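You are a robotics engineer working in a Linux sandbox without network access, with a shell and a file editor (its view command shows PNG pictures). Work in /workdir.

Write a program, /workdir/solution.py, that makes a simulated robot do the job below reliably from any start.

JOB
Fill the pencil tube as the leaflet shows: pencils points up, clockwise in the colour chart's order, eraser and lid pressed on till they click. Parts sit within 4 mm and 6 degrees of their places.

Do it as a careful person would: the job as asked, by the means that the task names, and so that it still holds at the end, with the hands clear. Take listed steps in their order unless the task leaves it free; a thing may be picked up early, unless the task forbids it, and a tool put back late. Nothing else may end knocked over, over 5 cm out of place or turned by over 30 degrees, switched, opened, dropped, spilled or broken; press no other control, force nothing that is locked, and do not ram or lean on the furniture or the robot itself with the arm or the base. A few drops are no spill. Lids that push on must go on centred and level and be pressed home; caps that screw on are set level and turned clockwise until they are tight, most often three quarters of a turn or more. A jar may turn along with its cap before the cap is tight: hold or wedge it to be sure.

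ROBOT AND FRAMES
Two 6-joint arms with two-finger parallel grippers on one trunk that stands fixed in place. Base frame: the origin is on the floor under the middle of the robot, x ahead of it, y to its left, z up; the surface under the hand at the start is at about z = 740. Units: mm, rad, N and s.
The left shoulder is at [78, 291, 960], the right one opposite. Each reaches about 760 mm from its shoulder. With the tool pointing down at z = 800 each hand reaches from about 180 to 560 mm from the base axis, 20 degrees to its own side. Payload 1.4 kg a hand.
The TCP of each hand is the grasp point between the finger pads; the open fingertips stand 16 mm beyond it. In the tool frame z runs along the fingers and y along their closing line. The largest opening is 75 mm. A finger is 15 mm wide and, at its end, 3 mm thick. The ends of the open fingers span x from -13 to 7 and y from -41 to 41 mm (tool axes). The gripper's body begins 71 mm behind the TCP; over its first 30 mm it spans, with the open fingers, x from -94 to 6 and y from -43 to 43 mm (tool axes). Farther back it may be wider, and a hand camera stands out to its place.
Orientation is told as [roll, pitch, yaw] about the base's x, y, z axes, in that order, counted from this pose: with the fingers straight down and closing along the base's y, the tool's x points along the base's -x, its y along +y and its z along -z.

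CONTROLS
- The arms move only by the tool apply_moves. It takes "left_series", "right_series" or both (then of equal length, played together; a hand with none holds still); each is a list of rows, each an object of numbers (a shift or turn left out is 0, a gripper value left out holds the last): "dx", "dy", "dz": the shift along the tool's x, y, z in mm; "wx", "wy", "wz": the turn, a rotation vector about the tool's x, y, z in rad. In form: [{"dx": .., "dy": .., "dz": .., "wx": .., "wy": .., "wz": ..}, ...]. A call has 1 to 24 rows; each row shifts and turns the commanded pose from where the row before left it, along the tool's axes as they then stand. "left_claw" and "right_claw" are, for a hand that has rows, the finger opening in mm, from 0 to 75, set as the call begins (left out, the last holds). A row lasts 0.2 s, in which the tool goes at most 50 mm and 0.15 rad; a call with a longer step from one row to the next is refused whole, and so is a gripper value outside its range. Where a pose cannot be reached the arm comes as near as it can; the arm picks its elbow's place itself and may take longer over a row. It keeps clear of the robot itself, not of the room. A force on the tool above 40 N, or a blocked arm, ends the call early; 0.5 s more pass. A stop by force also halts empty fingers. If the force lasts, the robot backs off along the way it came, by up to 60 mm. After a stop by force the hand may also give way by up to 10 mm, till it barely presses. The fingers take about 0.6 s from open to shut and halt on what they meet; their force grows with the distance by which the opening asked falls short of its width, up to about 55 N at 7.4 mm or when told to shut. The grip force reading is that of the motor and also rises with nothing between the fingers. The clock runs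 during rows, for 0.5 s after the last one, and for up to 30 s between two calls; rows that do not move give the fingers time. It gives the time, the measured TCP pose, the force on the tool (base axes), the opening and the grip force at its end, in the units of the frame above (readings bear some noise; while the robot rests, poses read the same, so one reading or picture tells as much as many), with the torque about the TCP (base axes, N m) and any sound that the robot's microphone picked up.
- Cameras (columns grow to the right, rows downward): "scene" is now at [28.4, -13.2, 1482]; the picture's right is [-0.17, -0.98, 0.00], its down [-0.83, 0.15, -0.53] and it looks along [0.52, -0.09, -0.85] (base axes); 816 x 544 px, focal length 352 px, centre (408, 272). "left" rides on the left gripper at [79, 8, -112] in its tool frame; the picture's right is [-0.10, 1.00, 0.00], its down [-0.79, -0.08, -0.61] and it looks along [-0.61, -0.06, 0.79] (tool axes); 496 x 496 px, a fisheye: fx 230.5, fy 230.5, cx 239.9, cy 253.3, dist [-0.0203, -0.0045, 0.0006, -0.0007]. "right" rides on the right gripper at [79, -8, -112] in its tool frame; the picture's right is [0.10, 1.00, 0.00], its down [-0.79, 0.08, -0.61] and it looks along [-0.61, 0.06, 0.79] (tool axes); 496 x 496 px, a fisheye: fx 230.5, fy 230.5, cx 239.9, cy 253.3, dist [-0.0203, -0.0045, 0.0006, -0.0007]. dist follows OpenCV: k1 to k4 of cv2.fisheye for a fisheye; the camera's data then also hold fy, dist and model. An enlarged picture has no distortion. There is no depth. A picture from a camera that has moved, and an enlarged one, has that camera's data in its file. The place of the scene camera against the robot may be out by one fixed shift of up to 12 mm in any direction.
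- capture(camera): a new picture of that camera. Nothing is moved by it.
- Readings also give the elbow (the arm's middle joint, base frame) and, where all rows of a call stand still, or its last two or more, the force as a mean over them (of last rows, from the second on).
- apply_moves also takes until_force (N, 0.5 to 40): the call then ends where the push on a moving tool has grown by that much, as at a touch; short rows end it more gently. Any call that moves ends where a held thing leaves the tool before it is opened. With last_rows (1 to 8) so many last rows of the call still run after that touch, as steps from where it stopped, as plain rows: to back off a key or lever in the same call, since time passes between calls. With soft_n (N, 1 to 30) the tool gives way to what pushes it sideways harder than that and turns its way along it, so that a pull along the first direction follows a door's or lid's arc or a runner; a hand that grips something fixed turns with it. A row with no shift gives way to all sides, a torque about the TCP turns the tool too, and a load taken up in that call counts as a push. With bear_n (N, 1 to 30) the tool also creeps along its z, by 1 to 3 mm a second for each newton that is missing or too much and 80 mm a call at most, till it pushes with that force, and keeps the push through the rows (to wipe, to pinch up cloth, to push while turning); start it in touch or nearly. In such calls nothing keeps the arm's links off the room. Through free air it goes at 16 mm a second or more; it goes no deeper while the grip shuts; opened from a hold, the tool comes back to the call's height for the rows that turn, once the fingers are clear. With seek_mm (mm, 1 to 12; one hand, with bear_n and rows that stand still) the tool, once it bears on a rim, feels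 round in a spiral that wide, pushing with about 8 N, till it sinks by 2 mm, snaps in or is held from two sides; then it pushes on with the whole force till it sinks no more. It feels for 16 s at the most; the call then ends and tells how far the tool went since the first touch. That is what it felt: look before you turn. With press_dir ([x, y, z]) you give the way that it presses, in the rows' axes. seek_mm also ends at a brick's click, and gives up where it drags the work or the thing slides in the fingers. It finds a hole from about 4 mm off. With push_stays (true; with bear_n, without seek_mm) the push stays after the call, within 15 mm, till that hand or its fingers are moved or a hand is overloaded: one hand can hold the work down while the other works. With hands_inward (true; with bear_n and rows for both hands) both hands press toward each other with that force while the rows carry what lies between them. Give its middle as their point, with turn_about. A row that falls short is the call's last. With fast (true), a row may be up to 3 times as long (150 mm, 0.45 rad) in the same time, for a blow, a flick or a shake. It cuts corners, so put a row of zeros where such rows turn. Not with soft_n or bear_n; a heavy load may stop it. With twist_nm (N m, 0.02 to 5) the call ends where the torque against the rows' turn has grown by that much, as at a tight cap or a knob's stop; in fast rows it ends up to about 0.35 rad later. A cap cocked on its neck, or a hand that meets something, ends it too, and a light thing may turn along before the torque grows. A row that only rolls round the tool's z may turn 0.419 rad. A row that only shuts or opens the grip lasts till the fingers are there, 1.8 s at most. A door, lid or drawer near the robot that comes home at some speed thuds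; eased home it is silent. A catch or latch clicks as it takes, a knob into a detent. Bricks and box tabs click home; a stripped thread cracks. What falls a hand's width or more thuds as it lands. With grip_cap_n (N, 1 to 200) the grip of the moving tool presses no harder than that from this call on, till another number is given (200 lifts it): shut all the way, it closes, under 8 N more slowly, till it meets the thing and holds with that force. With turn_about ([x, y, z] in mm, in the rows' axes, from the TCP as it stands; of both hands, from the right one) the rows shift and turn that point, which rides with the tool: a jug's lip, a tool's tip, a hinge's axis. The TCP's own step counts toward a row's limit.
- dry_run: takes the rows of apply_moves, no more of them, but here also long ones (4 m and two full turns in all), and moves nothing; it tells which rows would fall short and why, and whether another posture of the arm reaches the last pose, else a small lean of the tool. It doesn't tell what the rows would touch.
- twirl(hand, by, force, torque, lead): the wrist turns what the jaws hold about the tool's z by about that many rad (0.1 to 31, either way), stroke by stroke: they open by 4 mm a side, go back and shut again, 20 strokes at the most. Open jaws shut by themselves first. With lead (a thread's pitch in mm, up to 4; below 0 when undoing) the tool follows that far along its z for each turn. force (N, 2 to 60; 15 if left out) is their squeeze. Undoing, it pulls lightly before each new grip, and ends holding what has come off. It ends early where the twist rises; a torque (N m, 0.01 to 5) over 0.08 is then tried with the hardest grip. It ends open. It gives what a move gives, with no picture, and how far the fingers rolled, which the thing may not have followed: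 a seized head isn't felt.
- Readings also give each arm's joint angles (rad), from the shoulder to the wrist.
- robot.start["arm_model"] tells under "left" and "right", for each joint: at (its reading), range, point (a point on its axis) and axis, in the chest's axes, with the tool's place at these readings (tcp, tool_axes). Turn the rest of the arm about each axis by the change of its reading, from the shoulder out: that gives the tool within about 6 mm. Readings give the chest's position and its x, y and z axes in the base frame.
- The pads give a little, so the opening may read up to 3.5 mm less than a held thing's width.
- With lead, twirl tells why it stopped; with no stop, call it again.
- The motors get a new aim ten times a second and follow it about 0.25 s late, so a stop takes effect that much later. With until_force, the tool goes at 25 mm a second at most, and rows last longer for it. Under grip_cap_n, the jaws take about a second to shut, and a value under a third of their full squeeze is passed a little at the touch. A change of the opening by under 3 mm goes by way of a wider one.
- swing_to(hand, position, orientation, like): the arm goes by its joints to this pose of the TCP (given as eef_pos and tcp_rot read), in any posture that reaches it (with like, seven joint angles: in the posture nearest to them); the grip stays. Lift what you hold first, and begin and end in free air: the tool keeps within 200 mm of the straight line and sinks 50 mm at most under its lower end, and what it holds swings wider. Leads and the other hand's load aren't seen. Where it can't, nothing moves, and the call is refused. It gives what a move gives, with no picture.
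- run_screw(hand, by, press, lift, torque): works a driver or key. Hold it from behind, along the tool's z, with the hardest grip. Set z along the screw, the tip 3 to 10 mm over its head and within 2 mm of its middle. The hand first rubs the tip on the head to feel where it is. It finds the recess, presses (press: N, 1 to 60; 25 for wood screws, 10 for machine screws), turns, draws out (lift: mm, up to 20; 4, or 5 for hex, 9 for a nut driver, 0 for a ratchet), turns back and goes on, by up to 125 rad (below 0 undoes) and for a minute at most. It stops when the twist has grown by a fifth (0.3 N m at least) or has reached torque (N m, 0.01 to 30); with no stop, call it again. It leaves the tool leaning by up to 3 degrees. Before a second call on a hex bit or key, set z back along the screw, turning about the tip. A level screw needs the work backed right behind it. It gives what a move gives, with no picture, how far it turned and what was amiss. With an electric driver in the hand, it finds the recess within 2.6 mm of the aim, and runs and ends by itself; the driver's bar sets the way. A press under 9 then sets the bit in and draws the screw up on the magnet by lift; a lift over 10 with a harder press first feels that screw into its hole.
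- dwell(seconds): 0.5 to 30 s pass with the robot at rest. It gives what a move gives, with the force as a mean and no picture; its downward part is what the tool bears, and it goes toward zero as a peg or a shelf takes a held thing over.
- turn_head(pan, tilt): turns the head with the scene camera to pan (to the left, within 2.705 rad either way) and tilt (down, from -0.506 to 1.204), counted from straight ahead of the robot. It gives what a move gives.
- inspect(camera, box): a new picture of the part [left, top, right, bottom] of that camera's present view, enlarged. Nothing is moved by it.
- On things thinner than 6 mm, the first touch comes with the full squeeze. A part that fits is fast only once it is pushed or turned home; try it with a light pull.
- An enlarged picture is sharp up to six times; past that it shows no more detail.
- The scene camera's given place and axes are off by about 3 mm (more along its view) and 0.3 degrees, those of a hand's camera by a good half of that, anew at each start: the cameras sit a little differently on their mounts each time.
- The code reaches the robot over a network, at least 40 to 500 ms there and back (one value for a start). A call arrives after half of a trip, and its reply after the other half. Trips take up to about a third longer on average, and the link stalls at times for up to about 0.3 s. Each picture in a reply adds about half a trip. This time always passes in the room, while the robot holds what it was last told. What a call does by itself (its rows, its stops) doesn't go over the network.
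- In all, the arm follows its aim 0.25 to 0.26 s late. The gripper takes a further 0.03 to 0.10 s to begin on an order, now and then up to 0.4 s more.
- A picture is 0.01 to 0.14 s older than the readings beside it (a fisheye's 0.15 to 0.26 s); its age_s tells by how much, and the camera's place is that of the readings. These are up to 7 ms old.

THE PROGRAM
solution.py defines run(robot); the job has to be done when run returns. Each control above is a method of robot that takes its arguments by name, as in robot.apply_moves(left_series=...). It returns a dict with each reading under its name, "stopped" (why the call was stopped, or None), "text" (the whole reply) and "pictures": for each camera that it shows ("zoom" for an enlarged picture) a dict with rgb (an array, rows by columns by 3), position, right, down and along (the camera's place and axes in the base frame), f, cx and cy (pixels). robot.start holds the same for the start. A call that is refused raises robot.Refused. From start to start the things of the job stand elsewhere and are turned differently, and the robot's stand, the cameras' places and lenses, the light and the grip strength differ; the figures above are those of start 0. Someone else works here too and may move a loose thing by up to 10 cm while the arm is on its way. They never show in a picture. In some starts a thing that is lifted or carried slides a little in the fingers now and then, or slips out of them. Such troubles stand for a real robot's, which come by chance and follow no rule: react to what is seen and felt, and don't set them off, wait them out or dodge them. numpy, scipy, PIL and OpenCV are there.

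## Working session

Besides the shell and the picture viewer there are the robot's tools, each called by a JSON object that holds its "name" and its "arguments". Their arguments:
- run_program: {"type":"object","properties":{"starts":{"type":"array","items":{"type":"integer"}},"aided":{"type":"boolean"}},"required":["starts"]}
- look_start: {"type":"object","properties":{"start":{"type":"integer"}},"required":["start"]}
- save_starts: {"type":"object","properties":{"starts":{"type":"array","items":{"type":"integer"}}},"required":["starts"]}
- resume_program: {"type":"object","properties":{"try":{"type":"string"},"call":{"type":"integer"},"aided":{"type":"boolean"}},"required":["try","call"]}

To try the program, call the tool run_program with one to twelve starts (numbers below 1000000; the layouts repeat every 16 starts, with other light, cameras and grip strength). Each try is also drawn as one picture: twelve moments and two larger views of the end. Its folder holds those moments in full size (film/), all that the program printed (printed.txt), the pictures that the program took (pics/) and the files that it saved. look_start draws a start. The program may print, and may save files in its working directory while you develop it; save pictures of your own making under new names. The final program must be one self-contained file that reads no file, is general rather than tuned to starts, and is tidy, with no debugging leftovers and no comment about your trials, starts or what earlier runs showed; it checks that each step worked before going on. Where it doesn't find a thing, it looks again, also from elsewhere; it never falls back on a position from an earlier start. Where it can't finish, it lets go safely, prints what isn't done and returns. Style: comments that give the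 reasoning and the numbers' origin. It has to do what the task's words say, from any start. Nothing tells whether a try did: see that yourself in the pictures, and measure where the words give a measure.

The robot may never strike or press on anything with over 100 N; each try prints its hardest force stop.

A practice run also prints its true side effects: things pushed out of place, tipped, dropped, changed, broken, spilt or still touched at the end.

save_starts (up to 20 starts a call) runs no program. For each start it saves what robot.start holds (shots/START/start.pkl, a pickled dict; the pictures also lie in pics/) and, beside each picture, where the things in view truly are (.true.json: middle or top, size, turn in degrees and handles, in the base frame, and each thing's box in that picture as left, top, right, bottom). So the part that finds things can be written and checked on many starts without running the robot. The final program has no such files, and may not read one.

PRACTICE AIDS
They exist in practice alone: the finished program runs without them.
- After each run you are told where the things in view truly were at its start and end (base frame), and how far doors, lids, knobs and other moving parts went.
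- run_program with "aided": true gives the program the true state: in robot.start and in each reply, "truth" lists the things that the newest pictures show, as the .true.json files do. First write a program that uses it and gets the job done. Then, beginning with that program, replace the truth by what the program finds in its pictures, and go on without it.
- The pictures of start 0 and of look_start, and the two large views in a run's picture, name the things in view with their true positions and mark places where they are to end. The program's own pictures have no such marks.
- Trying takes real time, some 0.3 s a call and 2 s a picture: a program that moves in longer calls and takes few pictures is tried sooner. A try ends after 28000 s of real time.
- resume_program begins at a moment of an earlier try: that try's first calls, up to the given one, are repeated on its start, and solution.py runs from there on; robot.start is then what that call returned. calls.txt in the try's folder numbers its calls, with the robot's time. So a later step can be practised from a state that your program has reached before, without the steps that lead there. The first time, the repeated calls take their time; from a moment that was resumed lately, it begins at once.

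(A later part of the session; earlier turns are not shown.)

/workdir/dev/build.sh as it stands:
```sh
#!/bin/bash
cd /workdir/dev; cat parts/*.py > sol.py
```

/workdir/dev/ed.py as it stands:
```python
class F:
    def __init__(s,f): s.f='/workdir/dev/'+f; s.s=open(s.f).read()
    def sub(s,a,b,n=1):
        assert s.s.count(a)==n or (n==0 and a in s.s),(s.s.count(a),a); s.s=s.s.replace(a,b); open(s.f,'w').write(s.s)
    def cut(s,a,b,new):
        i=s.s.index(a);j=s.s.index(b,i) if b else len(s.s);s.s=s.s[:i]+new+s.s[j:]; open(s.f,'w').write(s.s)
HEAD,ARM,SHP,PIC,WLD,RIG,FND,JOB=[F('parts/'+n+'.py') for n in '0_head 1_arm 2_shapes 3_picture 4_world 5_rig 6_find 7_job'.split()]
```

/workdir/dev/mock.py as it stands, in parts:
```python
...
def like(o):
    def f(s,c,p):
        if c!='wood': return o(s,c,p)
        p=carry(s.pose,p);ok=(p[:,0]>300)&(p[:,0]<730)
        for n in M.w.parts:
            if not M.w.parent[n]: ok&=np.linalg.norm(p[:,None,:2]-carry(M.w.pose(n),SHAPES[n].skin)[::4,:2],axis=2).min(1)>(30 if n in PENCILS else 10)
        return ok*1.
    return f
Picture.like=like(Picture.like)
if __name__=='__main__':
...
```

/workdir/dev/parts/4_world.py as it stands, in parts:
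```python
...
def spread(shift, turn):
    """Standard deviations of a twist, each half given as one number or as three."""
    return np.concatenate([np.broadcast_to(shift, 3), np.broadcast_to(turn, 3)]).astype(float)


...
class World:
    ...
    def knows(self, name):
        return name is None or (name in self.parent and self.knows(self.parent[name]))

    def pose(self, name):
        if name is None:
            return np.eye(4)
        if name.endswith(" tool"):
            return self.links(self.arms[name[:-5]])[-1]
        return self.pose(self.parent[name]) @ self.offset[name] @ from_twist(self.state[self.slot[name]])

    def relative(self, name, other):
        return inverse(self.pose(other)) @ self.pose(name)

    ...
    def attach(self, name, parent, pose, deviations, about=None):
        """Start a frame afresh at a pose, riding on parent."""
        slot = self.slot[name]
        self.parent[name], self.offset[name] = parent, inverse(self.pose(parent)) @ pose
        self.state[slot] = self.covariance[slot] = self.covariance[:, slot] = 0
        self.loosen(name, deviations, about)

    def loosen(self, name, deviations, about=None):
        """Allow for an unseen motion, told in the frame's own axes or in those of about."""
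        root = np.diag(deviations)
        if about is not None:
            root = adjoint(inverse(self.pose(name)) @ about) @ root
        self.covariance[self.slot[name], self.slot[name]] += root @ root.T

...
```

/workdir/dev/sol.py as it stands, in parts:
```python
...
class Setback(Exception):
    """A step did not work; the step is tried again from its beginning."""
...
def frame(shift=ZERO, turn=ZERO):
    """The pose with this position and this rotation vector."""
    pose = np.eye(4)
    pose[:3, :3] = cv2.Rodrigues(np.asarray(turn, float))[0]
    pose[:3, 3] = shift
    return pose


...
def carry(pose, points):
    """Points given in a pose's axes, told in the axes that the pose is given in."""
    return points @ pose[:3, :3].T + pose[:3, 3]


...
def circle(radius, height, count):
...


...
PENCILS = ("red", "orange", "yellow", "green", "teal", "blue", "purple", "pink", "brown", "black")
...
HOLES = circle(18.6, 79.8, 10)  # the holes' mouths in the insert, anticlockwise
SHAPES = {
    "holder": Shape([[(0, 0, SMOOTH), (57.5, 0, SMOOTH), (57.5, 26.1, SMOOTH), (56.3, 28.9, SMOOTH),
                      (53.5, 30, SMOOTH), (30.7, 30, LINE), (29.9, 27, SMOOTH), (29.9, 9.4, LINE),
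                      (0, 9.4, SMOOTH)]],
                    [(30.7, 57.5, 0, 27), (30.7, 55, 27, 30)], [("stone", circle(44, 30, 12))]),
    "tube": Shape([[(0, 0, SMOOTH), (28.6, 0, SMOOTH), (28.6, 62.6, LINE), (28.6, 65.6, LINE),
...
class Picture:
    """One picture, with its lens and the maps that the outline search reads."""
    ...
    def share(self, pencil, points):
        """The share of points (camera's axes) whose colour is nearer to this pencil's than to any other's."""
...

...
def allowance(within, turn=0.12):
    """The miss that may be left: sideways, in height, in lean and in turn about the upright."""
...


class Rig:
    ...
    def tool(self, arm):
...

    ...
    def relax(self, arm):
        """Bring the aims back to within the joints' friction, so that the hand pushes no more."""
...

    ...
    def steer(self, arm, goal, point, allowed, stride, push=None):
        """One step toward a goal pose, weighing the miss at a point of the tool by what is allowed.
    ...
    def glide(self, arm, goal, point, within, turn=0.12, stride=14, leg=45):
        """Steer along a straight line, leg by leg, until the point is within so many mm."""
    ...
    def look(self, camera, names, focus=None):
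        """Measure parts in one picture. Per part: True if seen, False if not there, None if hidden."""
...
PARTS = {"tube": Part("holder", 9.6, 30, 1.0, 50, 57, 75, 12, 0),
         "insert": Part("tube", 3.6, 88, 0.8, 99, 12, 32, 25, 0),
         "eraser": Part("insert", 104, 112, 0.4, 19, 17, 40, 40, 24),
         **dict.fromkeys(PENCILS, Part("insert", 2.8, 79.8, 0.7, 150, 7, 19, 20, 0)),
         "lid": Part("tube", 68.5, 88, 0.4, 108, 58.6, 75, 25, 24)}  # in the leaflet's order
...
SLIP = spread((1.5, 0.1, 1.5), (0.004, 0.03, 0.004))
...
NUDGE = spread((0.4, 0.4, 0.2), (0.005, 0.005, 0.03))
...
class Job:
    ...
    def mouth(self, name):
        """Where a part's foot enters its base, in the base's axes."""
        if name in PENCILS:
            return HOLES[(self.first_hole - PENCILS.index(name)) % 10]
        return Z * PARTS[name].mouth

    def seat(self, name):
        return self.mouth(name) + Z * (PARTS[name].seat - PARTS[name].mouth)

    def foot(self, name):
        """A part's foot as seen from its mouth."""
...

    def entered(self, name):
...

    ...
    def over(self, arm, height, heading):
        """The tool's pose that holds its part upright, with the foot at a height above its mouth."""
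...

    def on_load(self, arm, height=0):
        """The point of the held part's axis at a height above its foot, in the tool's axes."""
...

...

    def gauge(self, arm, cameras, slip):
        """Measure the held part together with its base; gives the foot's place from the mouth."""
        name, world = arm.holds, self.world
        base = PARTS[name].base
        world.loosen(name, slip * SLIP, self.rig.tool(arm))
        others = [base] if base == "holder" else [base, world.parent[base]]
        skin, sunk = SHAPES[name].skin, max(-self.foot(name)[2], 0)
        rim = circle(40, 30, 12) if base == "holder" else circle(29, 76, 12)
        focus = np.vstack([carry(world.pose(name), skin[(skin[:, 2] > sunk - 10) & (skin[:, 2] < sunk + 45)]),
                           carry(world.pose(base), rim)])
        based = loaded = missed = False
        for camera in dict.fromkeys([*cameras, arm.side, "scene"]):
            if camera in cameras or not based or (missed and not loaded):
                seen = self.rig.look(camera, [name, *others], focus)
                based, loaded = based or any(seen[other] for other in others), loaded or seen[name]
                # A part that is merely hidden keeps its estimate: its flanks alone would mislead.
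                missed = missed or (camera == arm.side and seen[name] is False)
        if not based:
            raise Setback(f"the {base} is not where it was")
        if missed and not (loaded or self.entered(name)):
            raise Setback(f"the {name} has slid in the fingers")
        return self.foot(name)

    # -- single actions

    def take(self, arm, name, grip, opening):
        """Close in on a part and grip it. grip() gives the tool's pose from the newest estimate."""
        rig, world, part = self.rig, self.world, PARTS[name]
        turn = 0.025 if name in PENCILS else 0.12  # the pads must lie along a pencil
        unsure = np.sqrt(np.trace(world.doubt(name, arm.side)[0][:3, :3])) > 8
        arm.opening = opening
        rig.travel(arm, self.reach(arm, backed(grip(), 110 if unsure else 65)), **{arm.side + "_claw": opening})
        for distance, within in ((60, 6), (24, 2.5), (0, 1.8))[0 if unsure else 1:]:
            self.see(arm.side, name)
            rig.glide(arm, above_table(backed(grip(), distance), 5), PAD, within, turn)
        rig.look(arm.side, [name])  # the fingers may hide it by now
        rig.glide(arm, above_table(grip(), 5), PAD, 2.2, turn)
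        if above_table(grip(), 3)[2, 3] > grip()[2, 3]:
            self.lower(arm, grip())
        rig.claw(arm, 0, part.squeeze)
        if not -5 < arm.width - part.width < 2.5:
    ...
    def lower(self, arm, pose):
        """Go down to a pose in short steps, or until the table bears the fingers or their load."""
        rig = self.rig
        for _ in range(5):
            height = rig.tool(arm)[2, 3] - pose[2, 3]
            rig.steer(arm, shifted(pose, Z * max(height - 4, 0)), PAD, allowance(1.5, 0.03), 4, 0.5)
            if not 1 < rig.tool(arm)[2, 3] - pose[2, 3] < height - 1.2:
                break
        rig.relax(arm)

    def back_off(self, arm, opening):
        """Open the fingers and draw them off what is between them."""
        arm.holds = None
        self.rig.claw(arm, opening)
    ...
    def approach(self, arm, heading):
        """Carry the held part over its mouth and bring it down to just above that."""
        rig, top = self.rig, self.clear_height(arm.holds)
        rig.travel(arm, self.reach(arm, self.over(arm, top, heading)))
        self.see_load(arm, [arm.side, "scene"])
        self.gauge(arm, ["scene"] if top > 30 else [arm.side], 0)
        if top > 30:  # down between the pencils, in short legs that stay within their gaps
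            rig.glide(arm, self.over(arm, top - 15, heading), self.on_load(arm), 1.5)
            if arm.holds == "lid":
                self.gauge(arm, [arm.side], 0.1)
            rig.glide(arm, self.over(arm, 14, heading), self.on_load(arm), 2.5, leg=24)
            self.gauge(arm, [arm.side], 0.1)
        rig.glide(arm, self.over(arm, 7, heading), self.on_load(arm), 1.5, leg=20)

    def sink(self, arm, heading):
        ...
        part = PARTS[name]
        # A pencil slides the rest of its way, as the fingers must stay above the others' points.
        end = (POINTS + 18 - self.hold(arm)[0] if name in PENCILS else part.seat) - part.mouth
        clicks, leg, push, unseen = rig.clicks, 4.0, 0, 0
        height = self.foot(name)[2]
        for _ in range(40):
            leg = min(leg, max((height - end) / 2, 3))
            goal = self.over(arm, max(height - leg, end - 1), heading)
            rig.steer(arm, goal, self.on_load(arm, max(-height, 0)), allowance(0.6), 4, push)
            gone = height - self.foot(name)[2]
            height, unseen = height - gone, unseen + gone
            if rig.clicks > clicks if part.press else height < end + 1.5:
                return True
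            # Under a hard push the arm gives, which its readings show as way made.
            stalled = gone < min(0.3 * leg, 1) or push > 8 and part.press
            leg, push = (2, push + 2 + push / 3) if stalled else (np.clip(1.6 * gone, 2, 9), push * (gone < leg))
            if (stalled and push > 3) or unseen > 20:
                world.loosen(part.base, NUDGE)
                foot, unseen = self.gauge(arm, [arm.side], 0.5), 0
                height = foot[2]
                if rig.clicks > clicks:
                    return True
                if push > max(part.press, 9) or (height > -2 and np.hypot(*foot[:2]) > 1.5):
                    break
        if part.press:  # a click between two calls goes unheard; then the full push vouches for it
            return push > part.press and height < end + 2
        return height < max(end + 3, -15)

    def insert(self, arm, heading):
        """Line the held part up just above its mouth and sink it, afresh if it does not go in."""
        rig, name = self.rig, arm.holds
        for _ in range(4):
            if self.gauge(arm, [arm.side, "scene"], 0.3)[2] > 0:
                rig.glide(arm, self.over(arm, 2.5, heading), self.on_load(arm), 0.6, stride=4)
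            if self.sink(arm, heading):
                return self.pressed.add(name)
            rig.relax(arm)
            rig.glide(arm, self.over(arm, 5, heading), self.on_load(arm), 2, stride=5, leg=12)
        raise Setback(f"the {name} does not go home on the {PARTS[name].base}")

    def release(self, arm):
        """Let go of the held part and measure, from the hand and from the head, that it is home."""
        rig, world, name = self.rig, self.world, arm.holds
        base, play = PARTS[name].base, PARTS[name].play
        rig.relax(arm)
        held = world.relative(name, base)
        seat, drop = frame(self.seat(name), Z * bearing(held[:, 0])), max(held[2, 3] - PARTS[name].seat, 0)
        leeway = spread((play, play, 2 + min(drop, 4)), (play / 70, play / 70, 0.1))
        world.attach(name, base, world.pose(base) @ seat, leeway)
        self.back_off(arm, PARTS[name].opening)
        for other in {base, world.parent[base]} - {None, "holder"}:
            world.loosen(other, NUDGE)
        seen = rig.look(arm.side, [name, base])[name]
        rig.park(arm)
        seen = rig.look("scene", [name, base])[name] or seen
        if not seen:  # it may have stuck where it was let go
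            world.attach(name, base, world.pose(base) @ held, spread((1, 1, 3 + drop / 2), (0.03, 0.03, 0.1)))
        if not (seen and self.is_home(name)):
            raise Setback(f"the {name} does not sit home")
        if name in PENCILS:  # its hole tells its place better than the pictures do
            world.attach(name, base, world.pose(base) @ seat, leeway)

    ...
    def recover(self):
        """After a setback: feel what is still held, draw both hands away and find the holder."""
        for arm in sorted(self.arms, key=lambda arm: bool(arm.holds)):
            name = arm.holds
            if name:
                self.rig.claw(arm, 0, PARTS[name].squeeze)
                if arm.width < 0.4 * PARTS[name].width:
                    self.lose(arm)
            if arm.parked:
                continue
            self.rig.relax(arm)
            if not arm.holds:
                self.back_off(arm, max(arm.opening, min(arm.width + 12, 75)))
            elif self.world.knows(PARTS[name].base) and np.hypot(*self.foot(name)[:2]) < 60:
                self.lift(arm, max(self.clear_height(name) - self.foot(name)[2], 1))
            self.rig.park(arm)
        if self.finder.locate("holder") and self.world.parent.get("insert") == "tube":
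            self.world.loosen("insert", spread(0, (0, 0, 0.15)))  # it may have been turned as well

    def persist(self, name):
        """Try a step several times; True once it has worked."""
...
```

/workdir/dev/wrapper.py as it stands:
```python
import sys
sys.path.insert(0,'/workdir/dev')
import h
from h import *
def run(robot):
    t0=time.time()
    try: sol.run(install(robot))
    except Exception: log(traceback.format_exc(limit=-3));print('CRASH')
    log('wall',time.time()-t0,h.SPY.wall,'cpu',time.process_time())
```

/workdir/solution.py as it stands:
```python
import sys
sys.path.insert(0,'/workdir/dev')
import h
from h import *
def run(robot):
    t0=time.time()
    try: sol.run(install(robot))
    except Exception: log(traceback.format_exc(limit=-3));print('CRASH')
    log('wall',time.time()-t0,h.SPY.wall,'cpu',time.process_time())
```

```bash
cd /workdir/dev; cat > /tmp/e.py <<'EOF'
from ed import *
JOB.cut('    def gauge(self, arm, cameras, slip):','    # -- single actions','''    def gauge(self, arm, cameras, slip):
        """Measure the held part together with its base; gives the foot's place from the mouth.

        If one of them is not where it should be, both cameras look again with more leeway.
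        """
        name, world = arm.holds, self.world
        base = PARTS[name].base
        names = [name, base] if base == "holder" else [name, base, world.parent[base]]
        skin, sunk = SHAPES[name].skin, max(-self.foot(name)[2], 0)
        rim = circle(40, 30, 12) if base == "holder" else circle(29, 76, 12)
        focus = np.vstack([carry(world.pose(name), skin[(skin[:, 2] > sunk - 10) & (skin[:, 2] < sunk + 45)]),
                           carry(world.pose(base), rim)])
        for widening in (0, 1.5, 6):
            world.loosen(name, max(slip, widening) * SLIP, self.rig.tool(arm))
            if widening:
                world.loosen(base, NUDGE)
            looks = [self.rig.look(camera, names, focus) for camera in cameras]
            based = any(seen[base] or (base == "insert" and seen["tube"]) for seen in looks)
            verdicts = [seen[name] for seen in looks]
            # A part that is merely hidden keeps its estimate, as does a round one in its mouth.
            if based and (False not in verdicts or (widening and any(verdicts))
                          or (name not in PENCILS and self.entered(name))):
                return self.foot(name)
            cameras = [arm.side, "scene"]
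        raise Setback(f"the {name} has slid in the fingers" if based else f"the {base} is not where it was")

    def follow_turn(self):
        """The holes look alike every 36 degrees, so the pencils in them tell how the insert is turned."""
        world = self.world
        seated = [name for name in PENCILS if world.knows(name) and world.parent[name] == "insert"]
        if not seated:
            return
        insert = world.pose("insert")
        picture = self.rig.picture("scene", carry(insert, np.vstack([HOLES, HOLES + 80 * Z])), 10)
        view, shaft = world.relative("insert", "scene"), np.vstack([circle(2, z, 4) for z in range(30, 71, 10)])

        def merit(turn):
            return sum(picture.share(name, carry(view @ frame(turn=Z * turn), self.mouth(name) + shaft))
                       for name in seated) - 0.2 * abs(turn)
        turn = max(np.radians(np.arange(-180, 180, 3)), key=merit)
        if abs(turn) > 0.12:  # less than that is within this measure's scatter
            world.attach("insert", "tube", insert @ frame(turn=Z * turn), NUDGE + spread(0, (0, 0, 0.05)))

''')
JOB.sub('''            if arm.holds == "lid":
                self.gauge(arm, [arm.side], 0.1)
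''','''            self.gauge(arm, [arm.side], 0.1)
''')
JOB.sub('''            rig.steer(arm, goal, self.on_load(arm, max(-height, 0)), allowance(0.6), 4, push)
''','''            try:
                rig.steer(arm, goal, self.on_load(arm, max(-height, 0)), allowance(0.6), 4, push)
            except Setback:  # a hard push may be stopped as a blocked arm, even as the part clicks
                return rig.clicks > clicks
''')
JOB.sub('''            leg, push = (2, push + 2 + push / 3) if stalled else (np.clip(1.6 * gone, 2, 9), push * (gone < leg))
''','''            if stalled:
                leg, push = 2, push + min(2 + push / 3, 3.5)
            else:
                leg, push = np.clip(1.6 * gone, 2, 9), push * (gone < leg)
''')
JOB.sub('''                if push > max(part.press, 9) or (height > -2 and np.hypot(*foot[:2]) > 1.5):
                    break
''','''                # On the rim, more than 6 N would only build up until the hand jumps aside.
                on_rim = height > (-2 if part.press else -6)
                if push > max(part.press, 9) or (on_rim and (push > 6 or np.hypot(*foot[:2]) > 1.5)):
                    break
''')
JOB.sub('''        for _ in range(4):
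            if self.gauge(arm, [arm.side, "scene"], 0.3)''','''        for _ in range(5):
            if self.gauge(arm, [arm.side, "scene"], 0.3)''')
JOB.sub('''            rig.relax(arm)
            rig.glide(arm, self.over(arm, 5, heading)''','''            rig.relax(arm)
            if name in PENCILS:
                self.follow_turn()
            rig.glide(arm, self.over(arm, 5, heading)''')
JOB.sub('''        rig.relax(arm)
        held = world.relative(name, base)
''','''        rig.relax(arm)
        if name in PENCILS and np.hypot(*self.gauge(arm, ["scene"], 1)[:2]) > 6:
            raise Setback(f"the {name} has missed its hole")
        held = world.relative(name, base)
''')
JOB.sub('''        seen = rig.look("scene", [name, base])[name] or seen
''','''        if name in PENCILS:
            self.follow_turn()
        from_head = rig.look("scene", [name, base])[name]
        # From above, the hand's camera may take a neighbour for a pencil.
        seen = from_head or (seen and (from_head is None or name not in PENCILS))
''')
JOB.sub('''            self.world.loosen("insert", spread(0, (0, 0, 0.15)))  # it may have been turned as well
''','''            self.world.loosen("insert", spread(0, (0, 0, 0.15)))  # it may have been turned as well
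        self.follow_turn()
''')
EOF
PYTHONPATH=. python /tmp/e.py; ./build.sh; export OMP_NUM_THREADS=1; (python mock.py 0 -p red,black &  python mock.py 9 -p red,black; wait); grep -c LOOK ../mock/0/log.txt; grep PRINT ../mock/*/log.txt | tail
```

```text
277 black: the black does not sit home
282 black: the right camera does not show the black where it was
294 black: the right camera does not show the black where it was
390 The pencil tube is filled and closed.
start 0 calls 390 t 66 missing [] gaps [(199, 5)]
415 The pencil tube is filled and closed.
start 9 calls 415 t 146 missing [] gaps []
127
../mock/15/log.txt:85 PRINT insert: the right arm was stopped: left the tool
../mock/15/log.txt:278 PRINT The pencil tube is filled and closed.
../mock/2/log.txt:314 PRINT The pencil tube is filled and closed.
../mock/3/log.txt:300 PRINT The pencil tube is filled and closed.
../mock/4/log.txt:303 PRINT The pencil tube is filled and closed.
../mock/5/log.txt:305 PRINT The pencil tube is filled and closed.
../mock/6/log.txt:308 PRINT The pencil tube is filled and closed.
../mock/7/log.txt:296 PRINT The pencil tube is filled and closed.
../mock/8/log.txt:299 PRINT The pencil tube is filled and closed.
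../mock/9/log.txt:415 PRINT The pencil tube is filled and closed.
```

```bash
cd /workdir/dev; python - <<'EOF'
from ed import *
F('mock.py').sub("Picture.like=like(Picture.like)","Picture.like=like(Picture.like);Picture.share=lambda *a:0")
EOF
export OMP_NUM_THREADS=1; python mock.py 0 -p red,black; cp wrapper.py ../solution.py; rm -rf parts_024; cp -r parts parts_024; df -h /workdir | tail -1
```

```text
316 The pencil tube is filled and closed.
start 0 calls 316 t 47 missing [] gaps []
/dev/vda        252G   11G   71G  13% /
```

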